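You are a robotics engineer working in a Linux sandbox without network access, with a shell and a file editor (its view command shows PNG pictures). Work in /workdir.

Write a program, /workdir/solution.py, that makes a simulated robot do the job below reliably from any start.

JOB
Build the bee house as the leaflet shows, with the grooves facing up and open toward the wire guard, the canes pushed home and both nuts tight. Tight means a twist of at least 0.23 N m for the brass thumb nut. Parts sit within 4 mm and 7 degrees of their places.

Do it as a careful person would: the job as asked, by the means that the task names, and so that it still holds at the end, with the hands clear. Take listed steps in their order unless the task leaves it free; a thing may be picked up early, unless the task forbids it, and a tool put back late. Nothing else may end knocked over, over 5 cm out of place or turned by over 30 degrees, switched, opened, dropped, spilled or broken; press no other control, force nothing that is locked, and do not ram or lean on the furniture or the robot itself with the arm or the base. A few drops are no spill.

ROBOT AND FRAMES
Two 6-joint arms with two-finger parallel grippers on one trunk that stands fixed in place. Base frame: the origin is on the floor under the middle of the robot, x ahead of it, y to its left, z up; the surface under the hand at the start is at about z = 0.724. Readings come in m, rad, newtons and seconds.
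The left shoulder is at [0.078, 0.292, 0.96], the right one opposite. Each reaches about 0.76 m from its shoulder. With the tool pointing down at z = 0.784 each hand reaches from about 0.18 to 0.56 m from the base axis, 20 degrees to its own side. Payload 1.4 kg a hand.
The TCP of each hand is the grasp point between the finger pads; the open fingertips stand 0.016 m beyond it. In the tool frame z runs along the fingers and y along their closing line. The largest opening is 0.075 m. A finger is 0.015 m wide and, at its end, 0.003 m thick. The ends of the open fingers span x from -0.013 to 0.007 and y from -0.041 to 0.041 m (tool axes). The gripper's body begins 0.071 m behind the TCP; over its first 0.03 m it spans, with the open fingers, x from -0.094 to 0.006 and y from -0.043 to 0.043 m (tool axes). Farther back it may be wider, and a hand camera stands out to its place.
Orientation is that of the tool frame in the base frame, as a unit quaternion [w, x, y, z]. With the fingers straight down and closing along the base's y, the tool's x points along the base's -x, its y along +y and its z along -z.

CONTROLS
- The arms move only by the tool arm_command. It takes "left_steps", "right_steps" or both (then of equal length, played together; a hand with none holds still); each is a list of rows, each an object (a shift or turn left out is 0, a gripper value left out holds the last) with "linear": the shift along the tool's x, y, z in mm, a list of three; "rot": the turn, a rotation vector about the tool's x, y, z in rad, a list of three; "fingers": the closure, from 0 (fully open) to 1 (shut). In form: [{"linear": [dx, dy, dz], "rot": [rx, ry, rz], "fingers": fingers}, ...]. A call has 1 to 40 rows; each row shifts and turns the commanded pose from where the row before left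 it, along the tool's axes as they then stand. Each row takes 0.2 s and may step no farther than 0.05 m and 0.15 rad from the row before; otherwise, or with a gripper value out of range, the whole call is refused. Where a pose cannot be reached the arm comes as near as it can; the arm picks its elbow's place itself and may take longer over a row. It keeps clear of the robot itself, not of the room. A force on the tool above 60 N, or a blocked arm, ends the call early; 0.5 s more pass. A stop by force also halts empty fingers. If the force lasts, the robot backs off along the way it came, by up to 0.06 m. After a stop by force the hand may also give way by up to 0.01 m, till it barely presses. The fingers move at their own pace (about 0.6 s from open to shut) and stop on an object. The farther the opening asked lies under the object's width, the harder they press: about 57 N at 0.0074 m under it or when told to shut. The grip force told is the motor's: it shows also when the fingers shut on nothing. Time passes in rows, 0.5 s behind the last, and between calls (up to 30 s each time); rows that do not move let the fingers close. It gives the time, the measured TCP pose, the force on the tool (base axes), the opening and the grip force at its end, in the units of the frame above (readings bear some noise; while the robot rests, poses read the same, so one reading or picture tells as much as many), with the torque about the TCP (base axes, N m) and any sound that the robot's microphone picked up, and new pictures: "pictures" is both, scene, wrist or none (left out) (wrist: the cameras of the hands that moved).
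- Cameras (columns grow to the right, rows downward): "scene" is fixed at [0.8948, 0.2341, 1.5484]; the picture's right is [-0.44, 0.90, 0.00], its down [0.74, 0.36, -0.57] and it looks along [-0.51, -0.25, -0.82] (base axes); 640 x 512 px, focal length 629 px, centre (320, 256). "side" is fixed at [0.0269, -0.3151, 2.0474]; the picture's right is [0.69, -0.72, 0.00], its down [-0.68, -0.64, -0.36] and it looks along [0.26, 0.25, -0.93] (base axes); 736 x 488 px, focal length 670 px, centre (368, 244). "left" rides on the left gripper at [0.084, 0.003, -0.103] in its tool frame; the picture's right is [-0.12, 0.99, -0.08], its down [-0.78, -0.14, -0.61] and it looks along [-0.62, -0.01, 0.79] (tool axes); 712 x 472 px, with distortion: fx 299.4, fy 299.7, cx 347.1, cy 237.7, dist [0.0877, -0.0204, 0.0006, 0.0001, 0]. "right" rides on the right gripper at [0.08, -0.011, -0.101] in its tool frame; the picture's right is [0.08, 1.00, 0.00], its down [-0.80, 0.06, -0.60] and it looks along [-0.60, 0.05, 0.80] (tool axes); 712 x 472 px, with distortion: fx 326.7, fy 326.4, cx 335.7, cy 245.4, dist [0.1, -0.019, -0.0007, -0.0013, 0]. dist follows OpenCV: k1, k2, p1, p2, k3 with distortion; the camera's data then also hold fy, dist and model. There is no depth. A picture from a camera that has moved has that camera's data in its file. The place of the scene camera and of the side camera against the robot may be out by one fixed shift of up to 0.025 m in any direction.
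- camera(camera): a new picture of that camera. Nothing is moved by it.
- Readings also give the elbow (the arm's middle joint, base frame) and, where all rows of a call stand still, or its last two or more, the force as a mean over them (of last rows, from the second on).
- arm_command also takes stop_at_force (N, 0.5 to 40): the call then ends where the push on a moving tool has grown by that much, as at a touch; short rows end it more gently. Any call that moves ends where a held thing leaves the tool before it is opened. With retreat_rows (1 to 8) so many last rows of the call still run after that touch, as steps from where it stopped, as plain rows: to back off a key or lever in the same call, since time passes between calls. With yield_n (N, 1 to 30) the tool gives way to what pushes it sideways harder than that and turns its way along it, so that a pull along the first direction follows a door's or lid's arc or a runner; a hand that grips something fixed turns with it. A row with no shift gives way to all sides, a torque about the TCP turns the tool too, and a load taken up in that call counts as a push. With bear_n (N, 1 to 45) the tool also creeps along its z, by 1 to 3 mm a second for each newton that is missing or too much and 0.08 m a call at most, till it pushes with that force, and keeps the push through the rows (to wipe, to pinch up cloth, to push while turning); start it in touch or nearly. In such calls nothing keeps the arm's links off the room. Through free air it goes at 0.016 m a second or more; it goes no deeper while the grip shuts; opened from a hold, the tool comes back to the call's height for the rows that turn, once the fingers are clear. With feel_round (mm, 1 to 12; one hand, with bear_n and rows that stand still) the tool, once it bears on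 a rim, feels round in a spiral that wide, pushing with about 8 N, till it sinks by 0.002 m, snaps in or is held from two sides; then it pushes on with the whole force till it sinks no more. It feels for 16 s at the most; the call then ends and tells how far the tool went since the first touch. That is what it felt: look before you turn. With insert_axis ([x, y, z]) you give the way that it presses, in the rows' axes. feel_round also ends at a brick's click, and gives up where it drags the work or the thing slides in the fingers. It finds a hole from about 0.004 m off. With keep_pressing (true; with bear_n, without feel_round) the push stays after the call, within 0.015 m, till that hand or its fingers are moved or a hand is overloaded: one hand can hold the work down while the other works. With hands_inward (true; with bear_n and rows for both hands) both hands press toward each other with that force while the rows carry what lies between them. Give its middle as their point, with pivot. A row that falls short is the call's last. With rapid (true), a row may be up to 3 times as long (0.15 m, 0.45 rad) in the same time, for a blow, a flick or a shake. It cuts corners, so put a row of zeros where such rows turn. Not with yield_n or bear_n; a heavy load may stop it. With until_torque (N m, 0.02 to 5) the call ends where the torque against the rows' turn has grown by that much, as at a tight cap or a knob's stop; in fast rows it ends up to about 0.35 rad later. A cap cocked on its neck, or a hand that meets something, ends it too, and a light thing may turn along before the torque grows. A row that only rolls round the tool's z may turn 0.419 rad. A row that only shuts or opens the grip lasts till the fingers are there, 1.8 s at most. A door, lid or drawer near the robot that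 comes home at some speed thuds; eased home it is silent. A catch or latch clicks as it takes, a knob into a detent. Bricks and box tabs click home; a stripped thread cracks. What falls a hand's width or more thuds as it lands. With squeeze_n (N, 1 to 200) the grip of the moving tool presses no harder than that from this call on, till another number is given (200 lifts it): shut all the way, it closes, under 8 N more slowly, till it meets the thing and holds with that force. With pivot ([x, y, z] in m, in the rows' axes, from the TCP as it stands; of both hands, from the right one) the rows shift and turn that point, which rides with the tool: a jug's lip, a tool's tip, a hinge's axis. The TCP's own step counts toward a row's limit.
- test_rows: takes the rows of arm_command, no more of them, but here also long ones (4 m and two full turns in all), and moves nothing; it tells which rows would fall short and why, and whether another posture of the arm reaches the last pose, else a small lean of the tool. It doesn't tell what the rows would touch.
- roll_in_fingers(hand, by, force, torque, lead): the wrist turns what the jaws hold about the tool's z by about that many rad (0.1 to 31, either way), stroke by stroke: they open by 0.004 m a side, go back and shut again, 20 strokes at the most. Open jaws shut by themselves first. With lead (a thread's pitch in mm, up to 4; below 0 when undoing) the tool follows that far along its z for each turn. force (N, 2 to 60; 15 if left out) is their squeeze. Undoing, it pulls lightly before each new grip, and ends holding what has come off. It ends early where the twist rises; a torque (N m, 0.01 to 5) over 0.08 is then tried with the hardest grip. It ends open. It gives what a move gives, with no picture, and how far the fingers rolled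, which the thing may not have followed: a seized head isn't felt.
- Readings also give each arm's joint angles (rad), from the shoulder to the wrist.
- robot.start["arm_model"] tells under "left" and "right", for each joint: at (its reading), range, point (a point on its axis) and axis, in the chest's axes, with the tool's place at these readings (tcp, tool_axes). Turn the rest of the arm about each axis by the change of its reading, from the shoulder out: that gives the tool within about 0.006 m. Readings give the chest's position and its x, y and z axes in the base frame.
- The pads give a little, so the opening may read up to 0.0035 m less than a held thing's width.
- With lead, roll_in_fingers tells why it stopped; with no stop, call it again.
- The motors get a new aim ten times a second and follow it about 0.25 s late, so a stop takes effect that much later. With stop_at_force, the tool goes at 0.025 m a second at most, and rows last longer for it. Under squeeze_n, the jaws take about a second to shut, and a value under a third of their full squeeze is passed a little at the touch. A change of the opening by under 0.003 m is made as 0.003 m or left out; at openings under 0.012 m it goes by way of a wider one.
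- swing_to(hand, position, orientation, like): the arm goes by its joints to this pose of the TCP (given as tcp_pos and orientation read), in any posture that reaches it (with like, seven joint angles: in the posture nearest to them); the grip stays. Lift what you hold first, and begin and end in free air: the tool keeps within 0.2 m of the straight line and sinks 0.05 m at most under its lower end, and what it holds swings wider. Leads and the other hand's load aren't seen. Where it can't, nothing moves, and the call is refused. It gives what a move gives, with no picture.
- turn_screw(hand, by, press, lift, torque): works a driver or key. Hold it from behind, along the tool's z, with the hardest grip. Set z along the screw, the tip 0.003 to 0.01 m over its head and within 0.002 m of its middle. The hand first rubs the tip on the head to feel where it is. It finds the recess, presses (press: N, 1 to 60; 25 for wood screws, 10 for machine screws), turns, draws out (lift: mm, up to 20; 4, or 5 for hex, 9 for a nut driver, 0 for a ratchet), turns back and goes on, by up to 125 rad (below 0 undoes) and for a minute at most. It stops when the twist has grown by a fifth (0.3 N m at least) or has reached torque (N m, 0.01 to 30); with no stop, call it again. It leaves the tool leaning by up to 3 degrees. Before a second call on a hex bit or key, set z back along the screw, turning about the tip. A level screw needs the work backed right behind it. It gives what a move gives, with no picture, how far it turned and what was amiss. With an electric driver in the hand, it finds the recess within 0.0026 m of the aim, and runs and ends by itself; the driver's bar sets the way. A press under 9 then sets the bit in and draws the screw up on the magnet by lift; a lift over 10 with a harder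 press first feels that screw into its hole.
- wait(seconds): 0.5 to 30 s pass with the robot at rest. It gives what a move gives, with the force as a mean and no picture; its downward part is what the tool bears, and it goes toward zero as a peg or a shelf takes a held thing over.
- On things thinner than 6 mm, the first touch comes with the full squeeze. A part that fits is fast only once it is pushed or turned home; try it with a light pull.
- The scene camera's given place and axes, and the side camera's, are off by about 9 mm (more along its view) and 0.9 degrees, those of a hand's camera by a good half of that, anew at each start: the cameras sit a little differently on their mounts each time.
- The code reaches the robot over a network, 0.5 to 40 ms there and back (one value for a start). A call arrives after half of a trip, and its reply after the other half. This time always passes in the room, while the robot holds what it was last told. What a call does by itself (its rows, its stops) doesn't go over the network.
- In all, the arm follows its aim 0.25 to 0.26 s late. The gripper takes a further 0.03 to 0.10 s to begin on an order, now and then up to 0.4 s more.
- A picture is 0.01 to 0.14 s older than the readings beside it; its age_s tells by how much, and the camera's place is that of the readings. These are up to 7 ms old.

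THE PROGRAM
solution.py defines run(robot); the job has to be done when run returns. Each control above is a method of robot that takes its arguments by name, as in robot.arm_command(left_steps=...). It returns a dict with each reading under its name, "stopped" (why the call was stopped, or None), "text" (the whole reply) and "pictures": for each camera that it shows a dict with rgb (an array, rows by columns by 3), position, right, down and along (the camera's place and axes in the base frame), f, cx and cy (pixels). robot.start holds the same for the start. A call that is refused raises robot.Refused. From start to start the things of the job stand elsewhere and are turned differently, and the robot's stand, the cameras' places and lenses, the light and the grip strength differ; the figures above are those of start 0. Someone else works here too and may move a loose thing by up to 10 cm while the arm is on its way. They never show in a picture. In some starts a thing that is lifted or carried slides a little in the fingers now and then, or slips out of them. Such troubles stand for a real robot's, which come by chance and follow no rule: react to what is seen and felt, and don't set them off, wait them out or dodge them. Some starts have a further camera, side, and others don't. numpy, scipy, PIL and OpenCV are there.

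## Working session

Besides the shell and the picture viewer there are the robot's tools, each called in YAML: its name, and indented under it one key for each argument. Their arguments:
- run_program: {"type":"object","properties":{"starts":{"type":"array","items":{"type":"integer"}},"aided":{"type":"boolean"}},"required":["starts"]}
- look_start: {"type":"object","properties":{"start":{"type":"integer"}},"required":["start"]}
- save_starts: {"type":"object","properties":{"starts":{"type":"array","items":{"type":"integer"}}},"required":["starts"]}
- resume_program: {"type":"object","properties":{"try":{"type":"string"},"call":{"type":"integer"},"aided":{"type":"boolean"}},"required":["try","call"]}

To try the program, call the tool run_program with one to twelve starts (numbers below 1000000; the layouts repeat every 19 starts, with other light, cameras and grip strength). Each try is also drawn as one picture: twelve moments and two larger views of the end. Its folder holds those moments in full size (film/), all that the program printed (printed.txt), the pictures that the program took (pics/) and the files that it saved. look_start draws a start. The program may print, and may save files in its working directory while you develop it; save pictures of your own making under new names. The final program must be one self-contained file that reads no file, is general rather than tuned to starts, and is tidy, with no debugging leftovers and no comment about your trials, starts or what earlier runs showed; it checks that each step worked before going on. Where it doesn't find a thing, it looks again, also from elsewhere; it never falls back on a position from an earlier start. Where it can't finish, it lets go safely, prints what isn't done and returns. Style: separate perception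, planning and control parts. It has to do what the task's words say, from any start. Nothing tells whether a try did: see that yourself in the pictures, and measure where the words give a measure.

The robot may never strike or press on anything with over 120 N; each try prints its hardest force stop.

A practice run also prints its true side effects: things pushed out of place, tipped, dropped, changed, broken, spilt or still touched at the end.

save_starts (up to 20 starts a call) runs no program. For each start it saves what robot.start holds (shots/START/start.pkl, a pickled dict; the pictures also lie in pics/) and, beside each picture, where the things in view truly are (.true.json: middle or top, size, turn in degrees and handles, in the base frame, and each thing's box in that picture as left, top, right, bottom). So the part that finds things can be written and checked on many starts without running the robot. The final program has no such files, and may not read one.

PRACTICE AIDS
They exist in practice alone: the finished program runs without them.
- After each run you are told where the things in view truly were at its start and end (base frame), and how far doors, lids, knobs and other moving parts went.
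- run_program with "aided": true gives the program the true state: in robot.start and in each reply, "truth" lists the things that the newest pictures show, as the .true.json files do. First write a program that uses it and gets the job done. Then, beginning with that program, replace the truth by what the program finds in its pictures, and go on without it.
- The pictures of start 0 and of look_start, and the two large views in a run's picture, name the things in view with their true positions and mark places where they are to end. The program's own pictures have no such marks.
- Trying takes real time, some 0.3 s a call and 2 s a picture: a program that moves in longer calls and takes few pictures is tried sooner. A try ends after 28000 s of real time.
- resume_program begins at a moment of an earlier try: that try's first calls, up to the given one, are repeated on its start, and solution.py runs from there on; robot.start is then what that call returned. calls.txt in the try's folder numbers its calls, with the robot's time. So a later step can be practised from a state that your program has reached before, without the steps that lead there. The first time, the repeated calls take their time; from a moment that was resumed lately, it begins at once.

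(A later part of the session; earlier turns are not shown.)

```bash
cd /workdir && cat dev/rec.py dev/replay.py dev/sub.py dry dev/dry.py sm tr; cat dev/lib.py
```

```text
import pickle as _pk, time as _tm, os as _os, traceback as _tb
np.set_printoptions(precision=2,suppress=True,linewidth=200)
_LOG=[]
def _fmt(a):
    if isinstance(a,np.ndarray): return '['+' '.join(f'{v:.1f}' if abs(v)>=1 else f'{v:.2f}' for v in a.ravel())+']'
    if isinstance(a,(float,np.floating)): return f'{a:.2f}'
    return str(a)
def trace(*a):
    with open('trace.txt','a') as f: f.write(f'{max(len(_LOG)-1,0)} '+' '.join(map(_fmt,a))+'\n')
def trace_look(b,hands,focus,fit):
    held=[h.held for h in hands if h.held]
    trace('    look',*[x for h in hands for x in (h.side[0],(h.pose-h.arm.tool(h.joints))[:3,3])],*[f"{'*' if p in focus or p in held else ''}{p.shape.name[:2]+p.shape.name[-2:]}:{fit.quality(p):.2f}/{fit.seen[p]:.0f}" for p in fit.parts[:5]])
    for h in hands:
        v=h.view;im=cv2.resize(v.rgb[...,::-1],None,fx=2,fy=2,interpolation=cv2.INTER_CUBIC)
        for p in fit.parts:
            e=visible_edges(p,v,face_planes(solids_of(b.room.parts,p)))
            if not len(e): continue
            px,off,tr,sh=match_edges(e,v,1.5)
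            for u,o,t in zip(v.project(e['point'])*2+.5,off,tr): cv2.circle(im,tuple(int(round(a*8)) for a in u),9,(255,0,0) if abs(o)<1 and t>.4 else (0,0,255),-1,cv2.LINE_AA,3)
        cv2.imwrite(f'o{len(_LOG)-1:04d}_{h.side[0]}.jpg',im[::-1,::-1],[cv2.IMWRITE_JPEG_QUALITY,85])
class Rec:
    def __init__(s,robot):
        s._r=robot;s.start=robot.start;s.Refused=robot.Refused;s.log=_LOG;s.log.append(('start',{},s.strip(robot.start)));s.spent=0
    def strip(s,r):
        if not isinstance(r,dict): return r
        r=dict(r);P={}
        for k,v in (r.get('pictures') or {}).items():
            P[k]={a:b for a,b in v.items() if a!='rgb'};P[k]['file']=f'k{len(s.log):04d}_{k}.jpg'
            cv2.imwrite(P[k]['file'],np.asarray(v['rgb'],np.uint8)[...,::-1],[cv2.IMWRITE_JPEG_QUALITY,96,cv2.IMWRITE_JPEG_SAMPLING_FACTOR,cv2.IMWRITE_JPEG_SAMPLING_FACTOR_444])
        r['pictures']=P
        return r
    def __getattr__(s,name):
        f=getattr(s._r,name)
        def call(**kw):
            t=_tm.time();r=f(**kw);s.spent+=_tm.time()-t;s.log.append((name,kw,s.strip(r)));return r
        return call
    def dump(s): _pk.dump(s.log,open('rec.pkl','wb'))
class _P(_pk.Pickler):
    def persistent_id(s,o):
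        if isinstance(o,Shape): return ('shape',o.name)
        if isinstance(o,Rec): return ('robot','')
        if isinstance(o,type) and globals().get(o.__name__) is o and o.__module__==Shape.__module__: return ('class',o.__name__)
        if isinstance(o,np.ndarray) and o.size>100000: return ('zeros',o.shape)
def save(b,name=None):
    with open(f'state{len(_LOG)-1}.pkl','wb') as f: _P(f).dump(b)
def load(path,robot):
    shapes={v.name:v for v in list(globals().values()) if isinstance(v,Shape)}
    class U(_pk.Unpickler):
        def persistent_load(s,k): return shapes[k[1]] if k[0]=='shape' else robot if k[0]=='robot' else np.broadcast_to(np.uint8(0),k[1]) if k[0]=='zeros' else globals()[k[1]]
    return U(open(path,'rb')).load()
def run(robot):
    robot=Rec(robot);t0=_tm.time()
    try: main(robot)
    except Exception: trace(_tb.format_exc(-2));print('CRASH')
    finally: robot.dump();print('real',round(_tm.time()-t0),'in calls',round(robot.spent),'calls',len(_LOG))
def resumed(robot,*cases):
    for run,n in cases:
        b=load(f'/workdir/runs/{run}/state{n}.pkl',robot)
        if all(norm(h.reading[:3,3]-1000*np.array(robot.start[h.side+'_tcp_pos']))<3 for h in b.hands if h.side+'_tcp_pos' in robot.start):
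            b.room.__dict__.setdefault('astray',set())
            for p in b.room.parts: p.__dict__.setdefault('failed_grasps',[])
            for h in b.hands: h.__dict__.setdefault('held_width',GRASPS[h.held.shape].width if h.held else 0);h.picture=None
            trace('resumed',run,n);return b
exec(open('dev/lib.py').read())
class Done(Exception): pass
class Replay:
    class Refused(Exception): pass
    def __init__(s,L,n,end): s.L,s.n,s.end=L,n,end
    def nxt(s,**kw):
        if s.n>=s.end: raise Done
        s.n+=1;r=dict(s.L[s.n][2]);r['pictures']={k:dict(p,rgb=cv2.imread(p['file'])[...,::-1].copy()) for k,p in r['pictures'].items()};return r
    arm_command=camera=nxt
def save(b): pass
LOOKS=[]
def trace_look(b,hands,d,fit): LOOKS.append(fit)
_LL={}
def states(run): return sorted(int(p.split('state')[1][:-4]) for p in glob.glob(f'runs/{run}/state*.pkl'))
def replay(run,end,n=None):
    n=n or max(s for s in states(run) if s<end)
    if run not in _LL: _LL[run]=tools.rec(run,False)
    b=loadb(f'runs/{run}/state{n}.pkl');b.robot=Replay(_LL[run],n,end)
    for h in b.hands: h.robot=b.robot
    try: b.build()
    except Done: pass
    return b
def lines(run,key): return [l for l in open(f'runs/{run}/trace.txt').read().split('\n') if key in l]
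def sub(f,a,b,n=1):
    import glob
    f=glob.glob(f'/workdir/src/{f}*')[0] if '/' not in f else f
    s=open(f).read(); assert s.count(a)==1 or (n==0 and a in s),(f,s.count(a),a); open(f,'w').write(s.replace(a,b))
def cut(f,a,z,b):
    """replace from a up to (not including) z"""
    import glob
    f=glob.glob(f'/workdir/src/{f}*')[0] if '/' not in f else f
    s=open(f).read(); assert s.count(a)==1,(f,s.count(a),a); i=s.index(a); j=s.index(z,i+1) if z else len(s); open(f,'w').write(s[:i]+b+s[j:])
#!/bin/bash
cd /workdir; export OMP_NUM_THREADS=1 OPENBLAS_NUM_THREADS=1
echo "$@" | tr ' ' '\n' | xargs -P2 -n1 ./py dev/dry.py > tmp/dry.txt 2>&1; sort -n tmp/dry.txt | uniq | cut -c1-260 | tail -40
exec(open('dev/lib.py').read())
import traceback
def save(b): pass
class FR:
    class Refused(Exception): pass
    def __init__(s,b): s.b=b;s.aim={h.side:h.reading for h in b.hands};s.w={h.side:75. for h in b.hands};s.n=0;s.want=0;s.tq=0
    def arm_command(s,**kw):
        s.n+=1;r={}
        for h in s.b.hands:
            k=h.side
            for row in kw.get(k+'_steps',[]):
                s.aim[k]=s.aim[k]@twist(np.r_[row.get('linear',[0,0,0]),row.get('rot',[0,0,0])].astype(float))
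                if 'fingers' in row: s.w[k]=max(75*(1-row['fingers']),s.want)
            q=h.arm.nominal_joints(s.aim[k])-h.lead
            if h.held: q=q-(h.pressing(q,Z*h.held.shape.weight)-q)
            T=h.arm.nominal_tool(np.clip(q,h.arm.LOW,h.arm.HIGH))
            r.update({k+'_orientation':Rotation.from_matrix(T[:3,:3]).as_quat(scalar_first=True),k+'_tcp_pos':T[:3,3]/1000,k+'_width':s.w[k]/1000,k+'_force':[0,0,0],k+'_wrist_torque':[0,0,s.tq]})
        return r
class FF:
    def quality(s,p,unseen=0): return .85
class Dry(Builder):
    def look(s,hands,doubts):
        for h in hands: h.view.pose=h.pose@h.arm.mount()
        for p,d in doubts.items():
            p.direction_proof=9
            if p.shape is NUT and d is ON_THREAD: p.local=shift(z=-min(3,p.local[2,3]-114))@p.local
            elif not p.parent: p.local=p.local@pose(*s.rng.normal(size=2)*.7,0,s.rng.normal()*.3)
        return FF()
    def grip(s,h,p,g):
        s.robot.want=grasps_on(p.shape,p.face).width-1
        try: super().grip(h,p,g)
        finally: s.robot.want=0
    def pick(s,h,p,g):
        super().pick(h,p,g);p.local=p.local@pose(*s.rng.normal(size=6)*((1.5,.3,1,.5,1,.5) if p.shape is not NUT else (.5,.5,1,0,0,0)))
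    def turn(s,h,t,firm):
        s.robot.want=22;s.robot.tq=.4
        try: return super().turn(h,t,firm)
        finally: s.robot.want=0
    def bring_floor_near(s,place):
        super().bring_floor_near(place);s.floor.local=shift(*s.rng.normal(size=2)*(8,2))@s.floor.local@pose(yaw=s.rng.normal()*2);OUT.append('@%d,%d,%d'%tuple(coordinates(s.floor.pose)[[0,1,3]]))
    def search(s,shape,near=None): s.room.parts.append(Part(shape,pose(*HIDDEN[:2],s.room.table,HIDDEN[2])));return s.room.parts[-1]
def trace(*a):
    k=a[0].strip()
    if k=='PLAN': OUT.append(''.join(x[0] for x in a[1].split()).upper()+a[2][0]+(f'({a[3]:.0f})' if a[3]>6 else ''))
    elif k=='SETBACK': OUT.append('!!'+str(a[1]))
    elif k=='clearing' and a[1]: OUT.append(f'clear{a[2]:.0f}')
    elif k in('slide','stroke'): OUT.append(k)
    elif k=='floor path' and a[3]<0: OUT.append(f'gap{a[3]:.0f}')
    elif k=='nut' and OUT[-1]!=f'n{a[1][0]}{a[2]}': OUT.append(f'n{a[1][0]}{a[2]}')
if __name__=='__main__':
  for arg in sys.argv[1:]:
    s=int(arg)%19;b=loadb(f'tmp/b{s}.pkl');b.__class__=Dry;b.rng=np.random.default_rng(int(arg));b.planner.chance=np.random.default_rng(int(arg));b.robot=FR(b);b.steps=leaflet_steps();b.planner.ground=Planner(b.room,b.hands).ground;OUT=[];t=time.time()
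    if s==11: u=[u for u in truth(11) if 'dark' in u['name'] and u['centre'][1]<-.4][0];HIDDEN=(u['centre'][0]*1000-17,u['centre'][1]*1000+2,u['yaw']+90)
    for h in b.hands: h.robot=b.robot;h.aim=h.reading
    try: b.build();b.withdraw();res='OK'
    except Setback as e:
        res='FAIL';src=open('dev/rec.py').read();_pk=pickle;Rec=FR;exec(src[src.index('class _P('):src.index('def save(')]);b.__class__=Builder;_P(open(f'tmp/f{s}.pkl','wb')).dump(b)
    except Exception: res='CRASH '+traceback.format_exc(-2)
    print(arg,res,b.robot.n,f'{time.time()-t:.0f}s',' '.join(k+(f'x{n}' if n>1 else '') for k,n in ((k,len(list(g))) for k,g in itertools.groupby(OUT))),flush=True)
#!/usr/bin/env python3
# compact summary of traces: sm RUNPREFIX
import sys,glob,re
for d in sorted(glob.glob(f'/workdir/runs/{sys.argv[1]}*')):
    out=[];L=open(d+'/trace.txt').read().split('\n');turns=0
    for i,l in enumerate(L):
        w=l.split()
        if len(w)<2: continue
        if w[1]=='PLAN':
            s=[k for k,x in enumerate(w) if x in('left','right')][0];c=float(w[s+1])
            out.append(f"| {w[0]}:{''.join(x[0] for x in w[2:s]).upper()}{w[s][0]}"+(f'({c:.0f})' if c>5 else ''))
        elif w[1]=='fed':
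            if w[2]=='0': out.append('f1')
            else: out[-1]='f'+str(int(w[2])+1)
        elif w[1]=='pushed': out.append('P')
        elif w[1]=='stroke': out.append(f'| {w[0]}:drag')
        elif w[1]=='slide': out.append('slide')
        elif w[1]=='nut': turns+=1
        elif w[1]=='turned' and w[2]=='True' and 'turned' not in L[i+1]: out.append(f'{w[0]}:N{turns}={w[4]}');turns=0
        elif w[1]=='SETBACK': out.append('\n   !!'+l.replace('SETBACK ',''))
        elif w[1]=='Traceback': out.append('\n'+'\n'.join(L[i:]));break
    print(d.split('/')[-1],' '.join(out))
#!/bin/bash
cd /workdir; d=$(ls -d runs/${1}* | tail -1); cat $d/trace.txt
import glob,os,sys,pickle,json,time
for _f in sorted(glob.glob('/workdir/src/*.py')): exec(compile(open(_f).read(),_f,'exec'))
import tools
VERBOSE=False
def trace(*a):
    if VERBOSE: print(*a)
np.set_printoptions(precision=2,suppress=True,linewidth=200)
def overlay(view,parts,others=None,scale=2,crop=True,match=False):
    im=cv2.resize(view.rgb[...,::-1],None,fx=scale,fy=scale,interpolation=cv2.INTER_CUBIC);allp=[]
    for p in parts:
        so=np.concatenate([np.zeros((0,8,3))]+[o.solids for o in (others if others is not None else parts) if o is not p])
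        e=visible_edges(p,view,so)
        if not len(e): continue
        uv=(view.project(e['point'])+.5)*scale-.5;allp.append(uv)
        px,off,tr,sh=match_edges(e,view,1.5)
        for u,o,t in zip(uv,off,tr): cv2.circle(im,tuple(int(round(a*8)) for a in u),9,(255,0,0) if abs(o)<1 and t>.4 else (0,0,255),-1,cv2.LINE_AA,3)
    if crop and allp:
        a=np.concatenate(allp);lo=np.maximum(a.min(0)-40,0).astype(int);hi=(a.max(0)+40).astype(int);im=im[lo[1]:hi[1],lo[0]:hi[0]]
    return im[::-1,::-1].copy()
def pack(ims,width=1900,out='tmp/a.png'):
    rows=[[]];w=0
    for i in ims:
        if w+i.shape[1]>width and rows[-1]: rows.append([]);w=0
        rows[-1].append(i);w+=i.shape[1]+4
    M=np.zeros((sum(max(i.shape[0] for i in r)+4 for r in rows),max(sum(i.shape[1]+4 for i in r) for r in rows),3),np.uint8);y=0
    for r in rows:
        x=0
        for i in r: M[y:y+i.shape[0],x:x+i.shape[1]]=i;x+=i.shape[1]+4
        y+=max(i.shape[0] for i in r)+4
    cv2.imwrite(out,M)
def truth(s):
    things={}
    for f in glob.glob(f'/workdir/shots/{s}/pics/*.true.json'):
        for t in json.load(open(f))['things']: things[(t['name'],tuple(t['centre']))]=t
    return list(things.values())
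class FakeRobot:
    def __init__(s,start): s.start=start
def load_views(run,n=99):
    L=tools.rec(run);R=FakeRobot(L[0][2]);H={s:Hand(R,s) for s in ('left','right')};V=[]
    for name,kw,r in L[:n+1]:
        for s,h in H.items():
            if s+'_tcp_pos' in r: h.read(r)
            if s in (r.get('pictures') or {}): V.append(View(r['pictures'][s],h.arm,h.joints,h.width))
    return H,V
def srun(s): return ('013' if s<10 else '014')+f'_start{s}'
def survey_data(s,redo=False):
    H,V=load_views(srun(s));f=f'/workdir/tmp/cal{s}.pkl'
    if redo or not os.path.exists(f):
        C=Calibration(V);good=np.bincount(C.point_of,C.misfit<1)>=3
        pickle.dump(([(h.arm.errors,h.arm.bracket) for h in H.values()],[v.pose for v in V],C.table,C.points[good],np.bincount(C.view_of,C.misfit<1).astype(int),C.state),open(f,'wb'))
    E,P,table,pts,cnt,state=pickle.load(open(f,'rb'))
    for h,e in zip(H.values(),E): h.arm.errors,h.arm.bracket=e
    for v,p in zip(V,P): v.pose=p
    return H,V,table,pts,cnt,state
def ortho(V,height,low=(100,-620),high=(800,560),cell=1.5):
    g=np.mgrid[high[0]:low[0]:-cell,high[1]:low[1]:-cell];P=np.dstack([*g,np.full(g.shape[1:],height)])
    tot=np.zeros(P.shape);W=np.zeros(P.shape[:2])
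    for v in V:
        px=v.project(P);si=v.eye-P;w=(si[...,2]/dot(si,si)*300)**8*v.inside(px)*(sample(v.clear,px)>0)
        tot+=w[...,None]*sample(v.rgb,px);W+=w
    im=(tot/(W[...,None]+1e-12)).astype(np.uint8)[...,::-1].copy()
    return im,(lambda p:np.stack([(high[1]-np.asarray(p)[...,1])/cell,(high[0]-np.asarray(p)[...,0])/cell],-1))
def drawpart(im,to,p,txt='',col=(255,0,0)):
    b=p.shape.bounds;c=transform(p.pose,[[b[0,0],b[0,1],0],[b[1,0],b[0,1],0],[b[1,0]+10,0,0],[b[1,0],b[1,1],0],[b[0,0],b[1,1],0]])
    cv2.polylines(im,[(to(c)*8).astype(np.int32)],True,col,1,cv2.LINE_AA,3)
    if txt: cv2.putText(im,txt,tuple((to(p.pose[:3,3])-[16,0]).astype(int)),0,0.45,(0,0,0),3);cv2.putText(im,txt,tuple((to(p.pose[:3,3])-[16,0]).astype(int)),0,0.45,(255,255,255),1)
SHAPES={v.name:v for v in list(globals().values()) if isinstance(v,Shape)}
def load_room(s):
    H,V=load_views(srun(s));E,P,table,parts,clutter=pickle.load(open(f'/workdir/tmp/room{s}.pkl','rb'))
    for h,e in zip(H.values(),E): h.arm.errors,h.arm.bracket=e
    for v,p in zip(V,P): v.pose=p
    R=Room.__new__(Room);R.table=table;R.parts=[Part(SHAPES[n],p) for n,p in parts];R.clutter=clutter;R.sightings={}
    return H,V,R
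def drawroom(V,R,cell=2.0,txt=''):
    im,to=ortho(V,R.table+12,(120,-680),(860,580),cell)
    for p in R.parts: drawpart(im,to,p)
    for c in R.clutter: cv2.rectangle(im,tuple(to(c[0]).astype(int)),tuple(to(c[7]).astype(int)),(0,0,255),1)
    cv2.putText(im,str(txt),(5,25),0,0.9,(0,255,255),2)
    return im
def load_state(run,n=None):
    d=sorted(glob.glob(f'/workdir/runs/{run}*'))[-1]
    f=f'{d}/state{n}.pkl' if n is not None else max(glob.glob(d+'/state*.pkl'),key=lambda p:int(p.split('state')[1][:-4]))
    class U(pickle.Unpickler):
        def persistent_load(s,k): return SHAPES[k[1]] if k[0]=='shape' else None if k[0]=='robot' else np.broadcast_to(np.uint8(0),k[1]) if k[0]=='zeros' else globals()[k[1]]
    return U(open(f,'rb')).load()
def moves(run):
    """(side, aim joints, reached joints, last two aim steps, reply)"""
    L=tools.rec(run,False);out=[]
    def T(r,s): return rigid(Rotation.from_quat(r[s+'_orientation'],scalar_first=True).as_matrix(),1000*np.array(r[s+'_tcp_pos']))
    for s in ('left','right'):
        K=Kinematics(s);aim=T(L[0][2],s);st=np.zeros(6)
        for i,(n,kw,r) in enumerate(L):
            if s+'_steps' not in kw: continue
            for row in kw[s+'_steps']:
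                q0=K.nominal_joints(aim);aim=aim@twist(np.r_[row.get('linear',[0,0,0]),row.get('rot',[0,0,0])].astype(float));st=np.clip(st+(K.nominal_joints(aim)-q0)/.006,-1,1)
            if r['stopped']: aim=T(r,s);continue
            out.append((s,i,K.nominal_joints(aim),K.nominal_joints(T(r,s)),st,(T(r,s)-aim)[:3,3],r))
    return out
def view_at(run,n,b):
    d=os.path.basename(sorted(glob.glob(f'/workdir/runs/{run}*'))[-1]);L=tools.rec(d,False);P=L[n][2]['pictures'];side=[k for k in P if k in('left','right')][0];p=P[side];p['rgb']=cv2.imread(p['file'])[...,::-1].copy()
    h=b.hands[side=='right'];h.read([r for _,_,r in L[:n+1] if side+'_tcp_pos' in r][-1])
    return View(p,h.arm,h.joints,h.width)
def rectify(v,frame,xs,ys,res=0.2):
    g=np.mgrid[xs[1]:xs[0]:-res,ys[1]:ys[0]:-res];P=transform(frame,np.dstack([*g,0*g[0]]).reshape(-1,3)).reshape(*g.shape[1:],3)
    im=cv2.remap(v.rgb[...,::-1].copy(),v.project(P).astype(np.float32),None,cv2.INTER_CUBIC)
    for x in range(int(np.ceil(xs[0]/10))*10,xs[1],10): r=int((xs[1]-x)/res);cv2.line(im,(0,r),(8,r),(0,0,255));cv2.putText(im,str(x),(10,r+4),0,.4,(0,0,255));im[r,::6]=(0,0,255)
    for y in range(int(np.ceil(ys[0]/10))*10,ys[1],10): r=int((ys[1]-y)/res);cv2.putText(im,str(y),(r-8,14),0,.4,(0,0,255));im[::6,min(r,im.shape[1]-1)]=(0,0,255)
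    return im
def loadb(f):
    class U(pickle.Unpickler):
        def persistent_load(s,k): return SHAPES[k[1]] if k[0]=='shape' else None if k[0]=='robot' else np.broadcast_to(np.uint8(0),k[1]) if k[0]=='zeros' else globals()[k[1]]
    b=U(open(f,'rb')).load();b.room.__dict__.setdefault('astray',set())
    for p in b.room.parts: p.__dict__.setdefault('failed_grasps',[])
    for h in b.hands: h.__dict__.setdefault('held_width',h.width)
    return b
def why(b,hand,tool,width,*left):
    ob=np.concatenate([b.planner.obstacles(hand.held,*left),b.planner.other(hand).solids]);q=hand.arm.joints(tool);S=arm_solids(hand.arm,q,tool,width,hand.load)
    g=np.array([gaps(S[:,None],x[None]) for x in ob]);i,j=np.unravel_index(g.argmin(),g.shape)
    return f'gap {g.min():.1f} own {j} vs {ob[i].mean(0).round()} margin {hand.arm.margin(q):.2f} q {q}'
```

```bash
cd /workdir && cat src/30* && ./tr 050_start67 | awk '$1>=150 && $1<=195' | grep -v -E 'worth|trim' | cut -c1-200
```

```text
# =============================================================================
# Perception: pictures, edge fitting and searching
# =============================================================================

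def camera_pose(picture):
    axes = np.column_stack([picture["right"], picture["down"], picture["along"]])
    return rigid(Rotation.from_matrix(axes).as_matrix(), 1000 * np.asarray(picture["position"]))


def sample(image, pixels):
    pixels = pixels.astype(np.float32)
    flat = pixels.reshape(len(pixels), -1, 2)
    return cv2.remap(image, flat, None, cv2.INTER_LINEAR).reshape(pixels.shape[:-1] + image.shape[2:])


def blocked(planes, eye, points, margin):
    """Which points lie behind one of the solids with these face planes, grown by the margin."""
    if not len(points):
        return np.zeros(0, bool)
    hull = np.r_[[eye], corners(points.min(0), points.max(0))]
    planes = planes[(planes[..., :3] @ hull.T + planes[..., 3:] < margin).any(2).all(1)]
    start = (planes[..., :3] @ eye + planes[..., 3] - margin)[..., None]
    end = planes[..., :3] @ points.T + planes[..., 3:] - margin
    with np.errstate(divide="ignore", invalid="ignore"):
        crossing = start / (start - end)
    enter = np.where(start > 0, np.where(end < 0, crossing, 2.0), 0.0).max(1)
    leave = np.where((start <= 0) & (end > 0), crossing, 1.0).min(1)
    return (enter < leave).any(0)


def edge_field(colours):
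    """Edge direction (as a doubled angle) and brightness slope, both levelling off at strong edges, and hue."""
    scale = 1 / (cv2.blur(colours[..., 0], (3, 3)) + 40)[..., None]
    dx, dy = (cv2.Sobel(colours, -1, *order, scale=0.125) * scale for order in ((0, 1), (1, 0)))
    xx, xy, yy = (np.einsum("ijk,ijk->ij", a, b) for a, b in ((dx, dx), (dx, dy), (dy, dy)))
    energy = xx + yy + 0.045 ** 2
    return np.dstack([(xx - yy) / energy, 2 * xy / energy, dx[..., 0] / energy ** 0.5, dy[..., 0] / energy ** 0.5,
                      colours[..., 1:] * scale])


class View(Placed):
    """A picture of a wrist camera, with the pose of the camera and the gripper in front of it."""

    def __init__(self, picture, arm, joints, width, other_arm=NO_SOLIDS):
        super().__init__(arm.tool(joints) @ arm.mount())
        self.rgb, self.arm, self.joints = np.asarray(picture["rgb"], np.uint8), arm, joints
        self.gripper, self.other_arm = face_planes(gripper_solids(width)), face_planes(other_arm)
        self.chest = face_planes(CHEST_SOLID[None])
        self.focal = picture["f"]
        self.matrix = np.array([[self.focal, 0, picture["cx"]], [0, picture.get("fy", self.focal), picture["cy"]],
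                                [0, 0, 1.0]])
        self.distortion = np.array(picture.get("dist", np.zeros(5)), float)
        self.bracket = inverse(arm.nominal_tool(joints)) @ camera_pose(picture)

    @property
    def eye(self):
        return self.pose[:3, 3]

    @property
    def robot(self):
        """The face planes of those parts of the robot that may be in the picture."""
        return np.concatenate([self.gripper @ self.arm.mount() @ inverse(self.pose), self.other_arm, self.chest])

    def project(self, points):
        """Pixels of points; those that the camera cannot see land outside the picture."""
        local = transform(inverse(self.pose), points)
        depth = np.maximum(local[..., 2], 1.0)
        x, y = local[..., 0] / depth, local[..., 1] / depth
        k1, k2, p1, p2, k3 = self.distortion
        square = x * x + y * y
        bounded = np.minimum(square, 2.5)
        radial = 1 + bounded * (k1 + bounded * (k2 + bounded * k3))
        bent = np.stack([x * radial + 2 * p1 * x * y + p2 * (square + 2 * x * x),
                         y * radial + 2 * p2 * x * y + p1 * (square + 2 * y * y)], -1)
        pixels = bent * np.diag(self.matrix)[:2] + self.matrix[:2, 2]
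        return np.where(((local[..., 2] > 20) & (square < 2.5))[..., None], pixels, -100.0)

    def inside(self, pixels, border=3):
        return ((pixels > border) & (pixels < np.array(self.rgb.shape[1::-1]) - 1 - border)).all(-1)

    def shows(self, points, hiders):
        hidden = blocked(np.concatenate([self.robot, hiders]), self.eye, points, 0.7)
        return self.inside(self.project(points)) & ~hidden

    def rays(self, pixels):
        """Directions of pixels in the camera's frame, with a depth of one."""
        flat = cv2.undistortPointsIter(np.reshape(pixels, (-1, 1, 2)).astype(float), self.matrix, self.distortion,
                                       None, None, (cv2.TERM_CRITERIA_COUNT, 12, 0))
        return np.column_stack([flat[:, 0], np.ones(len(flat))])

    @cached_property
    def colours(self):
        """Brightness and two colour differences, lightly smoothed."""
        mix = np.float32([[0.3, 0.5, 0.2], [0.9, -0.9, 0], [0.45, 0.45, -0.9]])
        return cv2.GaussianBlur(self.rgb.astype(np.float32) @ mix.T, (0, 0), 0.6)

    @cached_property
    def field(self):
        return cv2.GaussianBlur(edge_field(self.colours)[..., :4], (0, 0), 1.2)

    @cached_property
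    def clear(self):
        """Mask of the pixels that the gripper leaves free."""
        mask = np.ones(self.rgb.shape[:2], np.uint8)
        rows, columns = np.mgrid[:mask.shape[0]:4, :mask.shape[1]:4]
        far = transform(self.pose, 1000 * self.rays(np.stack([columns, rows], -1)))
        free = ~blocked(self.robot, self.eye, far, 2.0)
        return cv2.resize(free.reshape(rows.shape).astype(np.uint8), mask.shape[::-1], interpolation=cv2.INTER_NEAREST)


def visible_edges(part, view, hiders):
    """The edge samples of a part that a view shows."""
    edges = part.edges
    sight = unit(view.eye - edges["point"])
    edges["point"] += edges["radius"][:, None] * unit(np.cross(edges["tangent"], sight))
    facing = np.maximum(dot(edges["face"], sight), dot(edges["other"], sight))
    shown = (facing > np.where(edges["dark"].any(1), 0.17, 0.02)) | (edges["radius"] != 0)
    shown &= (np.abs(dot(edges["tangent"], sight)) < 0.985) & view.inside(view.project(edges["point"]))
    edges = edges[shown]
    for planes, margin in ((part.planes, -0.2), (view.robot, 0.7), (hiders, 0.7)):
        edges = edges[~blocked(planes, view.eye, edges["point"], margin)]
    return edges


def match_edges(edges, view, reach):
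    """For each edge sample the picture's best edge within reach (px): its pixel, offset, trust and share."""
    pixels = view.project(edges["point"])
    along = (view.project(edges["point"] + 0.1 * edges["tangent"]) - pixels) * 10
    share = edges["weight"] * np.minimum(1.0, norm(along) * edges["length"] / 3)
    along = unit(along)
    across = along[:, ::-1] * [1, -1]
    polarity = np.sign(dot(view.project(edges["point"] + 0.1 * edges["dark"]) - pixels, across))
    offsets = np.arange(-reach - 1.5, reach + 1.6, 0.5)
    grid = pixels[:, None, None] + offsets[:, None, None] * across[:, None, None] \
        + np.array([-1.0, 0, 1])[:, None] * along[:, None, None]
    patch = sample(view.colours, grid)
    profile = patch.mean(2)
    slope = (profile[:, 3:] - profile[:, :-3]) / 1.5
    drift = norm(patch[:, :, 2] - patch[:, :, 0]) / 2
    strength = norm(slope) * (slope[..., 0] * polarity[:, None] <= 0)
    offsets = (offsets[3:] + offsets[:-3])[1:-1] / 2
    before, peak, after = strength[:, :-2], strength[:, 1:-1], strength[:, 2:]
    contrast = np.maximum(peak - drift[:, 2:-3], 0) / (profile[:, 2:-3, 0] + 40)
    trust = (peak >= before) * (peak > after) * contrast ** 2 / (contrast ** 2 + 0.025 ** 2)
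    best = np.arange(len(edges)), np.argmax(trust * contrast ** 0.3 * np.exp(-(offsets / reach) ** 2), 1)
    bend = np.minimum(before[best] - 2 * peak[best] + after[best], -1e-6)
    offset = offsets[best[1]] + np.clip(0.25 * (before[best] - after[best]) / bend, -0.25, 0.25)
    return pixels + offset[:, None] * across, offset, trust[best], share


def seek(item, parts, views, others, spreads):
    """Moves a part or a view to where the parts' edges agree best with the pictures, by a narrowing random search."""
    chance, scale = np.random.default_rng(0), np.r_[spreads[:3], np.radians(spreads[3:])]
    samples = []
    for view in views:
        edges = np.concatenate([visible_edges(part, view, face_planes(solids_of(others, part))) for part in parts])
        share = np.cumsum(edges["weight"] * edges["length"] / norm(edges["point"] - view.eye) ** 2)
        if len(edges) > 5:
            samples.append((view, edges[np.searchsorted(share, (np.arange(160) + 0.5) / 160 * share[-1])]))
    best = np.zeros((1, 6))
    for count, width in ((900, 1.0), (25, 0.25), (15, 0.1)):
        steps = np.r_[best, (best + width * chance.normal(size=(count, *best.shape)) * (scale > 0)).reshape(-1, 6)]
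        moves = item.pose @ twist(steps * scale * (-1 if item in views else 1)) @ inverse(item.pose)
        score = -0.004 * dot(steps, steps)
        for view, edges in samples:
            start = view.project(edges["point"])
            u, v = unit(view.project(edges["point"] + 0.1 * edges["tangent"]) - start).T
            dark = np.sign(dot(view.project(edges["point"] + 0.1 * edges["dark"]) - start, np.c_[-v, u]))
            plain = 1 - 0.6 * np.abs(dark)
            pattern = np.c_[plain * (u * u - v * v), -2 * plain * u * v, -0.8 * dark * u, 0.8 * dark * v]
            score += dot(sample(view.field, view.project(transform(moves, edges["point"]))), pattern).mean(1)
        best = steps[np.argsort(-score)[:16]]
    item.local = item.local @ twist(best[0] * scale)


class Fit:
    """Moves parts, and cameras too, until the parts' edges lie on the edges in the pictures.

    `spreads` tells for each part or view that may move how far it may be (mm and degrees, in its own
    frame) from its present pose, or from that in `priors`; `others` are the parts that may hide them.
    """

    def __init__(self, parts, views, others, spreads, reaches=(4, 3, 2, 1, 0.5, 0.5), priors=None):
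        self.parts, self.views, self.others = parts, views, others
        self.free = list(spreads)
        self.priors = [priors[item] if priors else item.local for item in self.free]
        self.stiffness = np.concatenate([np.r_[s[:3], np.radians(s[3:])] for s in spreads.values()]) ** -2.0
        for reach in reaches:
            self.improve(reach)

    def block(self, item):
        index = self.free.index(item)
        return slice(6 * index, 6 * index + 6)

    def improve(self, reach):
        table = [np.zeros((0, len(self.stiffness) + 3))]
        self.seen = dict.fromkeys(self.parts, 0.0)
        self.found = dict.fromkeys(self.parts, 0.0)
        for part in self.parts:
            hiders = face_planes(solids_of(self.others, part))
            for view in self.views:
                edges = visible_edges(part, view, hiders)
                if not len(edges):
                    continue
                sight = edges["point"] - view.eye
                span = np.clip(np.ceil(2 * reach * view.focal / np.median(norm(sight))) / 2, 1.5, 16)
                pixels, offset, trust, share = match_edges(edges, view, span)
                normal = unit(np.cross(rotate(view.pose, view.rays(pixels)), edges["tangent"]))
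                normal *= (view.focal / dot(sight, view.pose[:3, 2]))[:, None]
                row = np.zeros((len(edges), len(self.stiffness)))
                for item, sign in ((part, 1), (part.parent, 1), (view, -1)):
                    if item in self.free:
                        back = inverse(item.pose)
                        local, lever = rotate(back, normal), transform(back, edges["point"])
                        row[:, self.block(item)] += sign * np.c_[local, np.cross(lever, local)]
                table.append(np.column_stack([row, dot(normal, sight), trust * share, np.full(len(row), span)]))
                self.seen[part] += share.sum()
                self.found[part] += np.sum(share * trust * np.exp(-(offset / 1.2) ** 4))
        table = np.concatenate(table)
        rows, (errors, weights, spans) = table[:, :-3], table[:, -3:].T
        moved = np.concatenate([untwist(inverse(prior) @ item.local) for prior, item in zip(self.priors, self.free)])
        step = np.zeros(len(moved))
        for scale in np.outer([1.0, 0.6, 0.4, 0.35], spans):
            weighted = rows.T * (weights / (1 + ((errors + rows @ step) / scale) ** 2) ** 2 / np.maximum(scale, 0.8) ** 2)
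            self.covariance = np.linalg.inv(weighted @ rows + np.diag(self.stiffness))
            step = -self.covariance @ (weighted @ errors + self.stiffness * moved)
        for item in self.free:
            item.local = item.local @ twist(step[self.block(item)])

    def quality(self, part, unseen=0.0):
        """The share of the visible edges of a part, and of what it carries, that the pictures confirm."""
        family = [other for other in self.parts if part in (other, other.parent)]
        return (sum(map(self.found.get, family)) + 5 * unseen) / (sum(map(self.seen.get, family)) + 5)


class EdgeMap:
    """The edges and colours of some views, drawn onto one level plane; shapes are searched for in it."""

    CELL, RIM = 1.5, 85

    def __init__(self, views, height, low, high):
        self.origin = np.asarray(low, float)
        self.size = np.ceil((np.asarray(high) - low) / self.CELL).astype(int)
        xs, ys = (np.float32(start + self.CELL * np.arange(-self.RIM, count + self.RIM))
                  for start, count in zip(self.origin, self.size))
        plane = np.array([[0, self.CELL, xs[0]], [self.CELL, 0, ys[0]], [0, 0, height], [0, 0, 1]])
        total = np.zeros((len(xs), len(ys), 6), np.float32)
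        weight = np.full(total.shape[:2], 0.1, np.float32)
        for view in views:
            pixels, _ = cv2.initUndistortRectifyMap(view.matrix, view.distortion, np.eye(3),
                                                    np.linalg.inv(inverse(view.pose)[:3] @ plane),
                                                    weight.shape[::-1], cv2.CV_32FC2)
            (x, y, z), (a, b, c) = view.eye.tolist(), view.pose[:3, 2].tolist()
            square = (xs[:, None] - x) ** 2 + (ys - y) ** 2 + float(height - z) ** 2
            depth = a * (xs[:, None] - x) + b * (ys - y) + c * float(height - z)
            usable = (3.5 * depth * np.abs(depth) > square) * sample(view.clear, pixels)
            share = np.clip(float(view.focal * (z - height)) / square, 0, 0.8) ** 2 * cv2.erode(usable, np.ones((5, 5)))
            total += share[..., None] * edge_field(sample(view.colours, pixels))
            weight += share
        field = total / weight[..., None]
        angles = np.radians(np.arange(24, dtype=np.float32) * 15)
        plain = [field[..., 0] * np.cos(2 * a) + field[..., 1] * np.sin(2 * a) for a in angles[:12]]
        signed = [0.4 * plain[i % 12] - 0.8 * (field[..., 2] * np.cos(a) + field[..., 3] * np.sin(a))
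                  for i, a in enumerate(angles)]
        self.layers = [np.round(60 * layer).astype(np.int16) for layer in plain + signed]
        self.hues = field[..., 4:] - cv2.blur(field[..., 4:], (150, 150))

    def search(self, shape):
        """The places (x, y, yaw, score) of a shape whose level lies in this plane, the likeliest first."""
        edges = shape.edges
        edges = edges[(np.abs(edges["point"][:, 2] - shape.level) < 1) & (np.abs(edges["tangent"][:, 2]) < 0.1)]
        share = np.cumsum(edges["weight"] * edges["length"])
        edges = edges[np.searchsorted(share, (np.arange(140) + 0.5) / 140 * share[-1])]
        signed = edges["dark"].any(1)
        across = np.where(signed[:, None], edges["dark"], np.cross(edges["tangent"], Z))
        facing = np.degrees(np.arctan2(across[:, 1], across[:, 0]))
        points = np.concatenate([edges["point"] + edges["radius"][:, None] * across, 0.92 * edges["point"][::3]])
        tint = np.round(60 * np.clip(8 * self.hues @ np.float32(shape.hue), -1, 1)).astype(np.int16)
        yaws = np.arange(0, 360 / shape.symmetry, 170 / norm(points[:, :2]).max()) if shape.symmetry else [0.0]
        best, best_yaw = np.zeros(self.size, np.int16), np.zeros(self.size, np.float32)
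        for yaw in yaws:
            cells = np.round(rotate(pose(yaw=yaw), points)[:, :2] / self.CELL).astype(int) + self.RIM
            sector = np.round((facing + yaw) / 15).astype(int)
            layers = [self.layers[index] for index in np.where(signed, 12 + sector % 24, sector % 12)]
            score = np.zeros(self.size, np.int16)
            for (i, j), layer in itertools.zip_longest(cells, layers, fillvalue=tint):
                score += layer[i:i + self.size[0], j:j + self.size[1]]
            best_yaw[score > best] = yaw
            np.maximum(best, score, out=best)
        peaks = np.argwhere((best == ndimage.maximum_filter(best, 9)) & (best > 1700))
        peaks = peaks[np.argsort(-best[tuple(peaks.T)])]
        return [(*(self.origin + self.CELL * peak), best_yaw[tuple(peak)], best[tuple(peak)] / 8400) for peak in peaks]
150     look r [0.17 0.60 -0.22] *flor:0.87/113 *cack:0.89/130 cack:0.90/139 roof:0.84/245 shll:0.80/87
150    placed 0.89 [0.35 0.41 0.14 -0.07 0.08 -0.08]
150 clearing 0 0.02
150 clearing 0 9.90
150 floor path 0.52 [400.8 -38.5 3.5 400.8 -38.5 3.5 400.8 -38.5 3.5 419.2 -36.3 0.30] 16.00
150 stroke right [-37.6 -34.5 76.7 -0.00 10.0 0.00] 36
151     look r [-0.28 0.01 -0.59] *flor:0.92/295 cack:0.87/128 loll:0.76/112 roof:0.85/187 wird:0.71/138
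152    at grip [0.09 -0.06 1.6]
153    width 44.40
154    dragged [-3.9 -0.60 2.5] [0.00 0.00 0.00] [5.5 1.6 -0.00]
157     look r [-0.97 0.89 -0.57] *flor:0.91/328 cack:0.91/127 wird:0.69/178 roof:0.88/217 loll:0.79/123
157    floor [411.0 -36.1 720.6 1.8 -0.10 0.02]
157 PLAN cane left 0.94 [387.1 347.5 6.8] [-43.6 -0.00 10.0]
158     look l [0.04 0.67 -0.70] *cane:0.83/84 roof:0.88/283 cane:0.77/73 cane:0.78/53 cane:0.69/51
159    at grip [2.4 -0.26 1.5]
160    width 10.30
163     look l [1.4 0.59 -1.3] *cane:0.53/44 *flor:0.85/151 roof:0.82/330 shll:0.87/122 loll:0.72/104
163    hover [0.74 1.8 -3.8 2.4 -0.94 0.65] grasp [-44.5 0.22 9.5 -1.6 10.4 0.05]
165     look l [-1.1 -0.88 -1.1] *cane:0.57/42 *flor:0.88/177 roof:0.84/350 shll:0.84/105 loll:0.73/97
165    fed 0 13.55 [0.00 0.38 -4.2] [-3.5 0.90 0.30]
167     look l [1.1 0.61 -1.6] *cane:0.56/43 *flor:0.87/194 roof:0.82/352 loll:0.76/127 shll:0.87/111
167    before [3.5 1.6 0.30 0.50 1.4 -0.08]
169     look l [-0.99 -0.89 -1.0] *cane:0.54/39 *flor:0.86/183 roof:0.83/352 shll:0.85/106 loll:0.74/104
169    fed 1 12.32 [0.00 0.27 -2.9] [-2.6 1.6 -0.20]
171     look l [1.2 0.80 -1.4] *cane:0.51/41 *flor:0.87/181 roof:0.84/347 loll:0.74/127 shll:0.84/111
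171    before [2.0 2.1 0.07 0.28 -0.16 0.05]
173     look l [-0.98 -0.86 -0.88] *cane:0.54/39 *flor:0.86/181 roof:0.84/354 shll:0.85/102 loll:0.75/102
173    fed 2 12.24 [0.00 0.03 -1.9] [-1.6 0.20 0.90]
175     look l [0.89 0.73 -1.4] *cane:0.53/40 *flor:0.88/189 roof:0.84/351 loll:0.78/127 shll:0.86/112
175    before [3.2 1.4 0.32 0.52 0.87 0.14]
177     look l [-1.2 -0.69 -0.93] *cane:0.54/38 *flor:0.87/179 roof:0.83/359 shll:0.84/98 loll:0.73/98
177    fed 3 11.89 [0.00 0.97 -1.8] [-2.1 0.70 -0.80]
180     look l [1.3 0.81 -1.7] r [-0.80 1.1 0.45] *cane:0.33/86 *flor:0.91/495 roof:0.80/462 loll:0.79/127 wack:0.84/106
180    before [2.1 1.1 0.11 -0.18 -0.95 0.09]
183     look l [-0.84 -1.2 -1.0] r [-0.42 1.00 0.48] *cane:0.41/78 *flor:0.91/493 roof:0.82/449 loll:0.74/113 shll:0.88/161
183    fed 4 12.78 [0.00 -2.1 -4.2] [-2.0 0.60 -0.20]
186     look l [1.4 0.04 -1.4] r [-0.61 0.80 0.61] *cane:0.45/84 *flor:0.91/508 roof:0.81/470 loll:0.77/126 shll:0.89/167
186    before [1.7 0.93 -3.2 -0.60 -4.1 -0.14]
189     look l [-0.64 -1.7 -1.3] r [-0.46 0.78 0.57] *cane:0.79/75 *flor:0.91/523 roof:0.81/454 loll:0.73/127 shll:0.88/167
189    fed 5 13.61 [0.00 0.16 -8.8] [-1.5 0.70 0.50]
192     look l [1.9 0.05 -1.1] r [-0.60 0.75 0.53] *cane:0.73/84 *flor:0.91/544 roof:0.80/461 loll:0.78/124 shll:0.88/177
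192    before [2.9 1.5 -0.41 0.39 -0.45 0.42]
195     look l [0.64 -1.0 -0.70] r [-0.54 0.69 0.54] *cane:0.73/69 *flor:0.91/587 roof:0.80/449 loll:0.78/127 shll:0.90/166
195    fed 6 1.06 [0.00 -0.64 -0.37] [-0.60 0.80 1.0]
```

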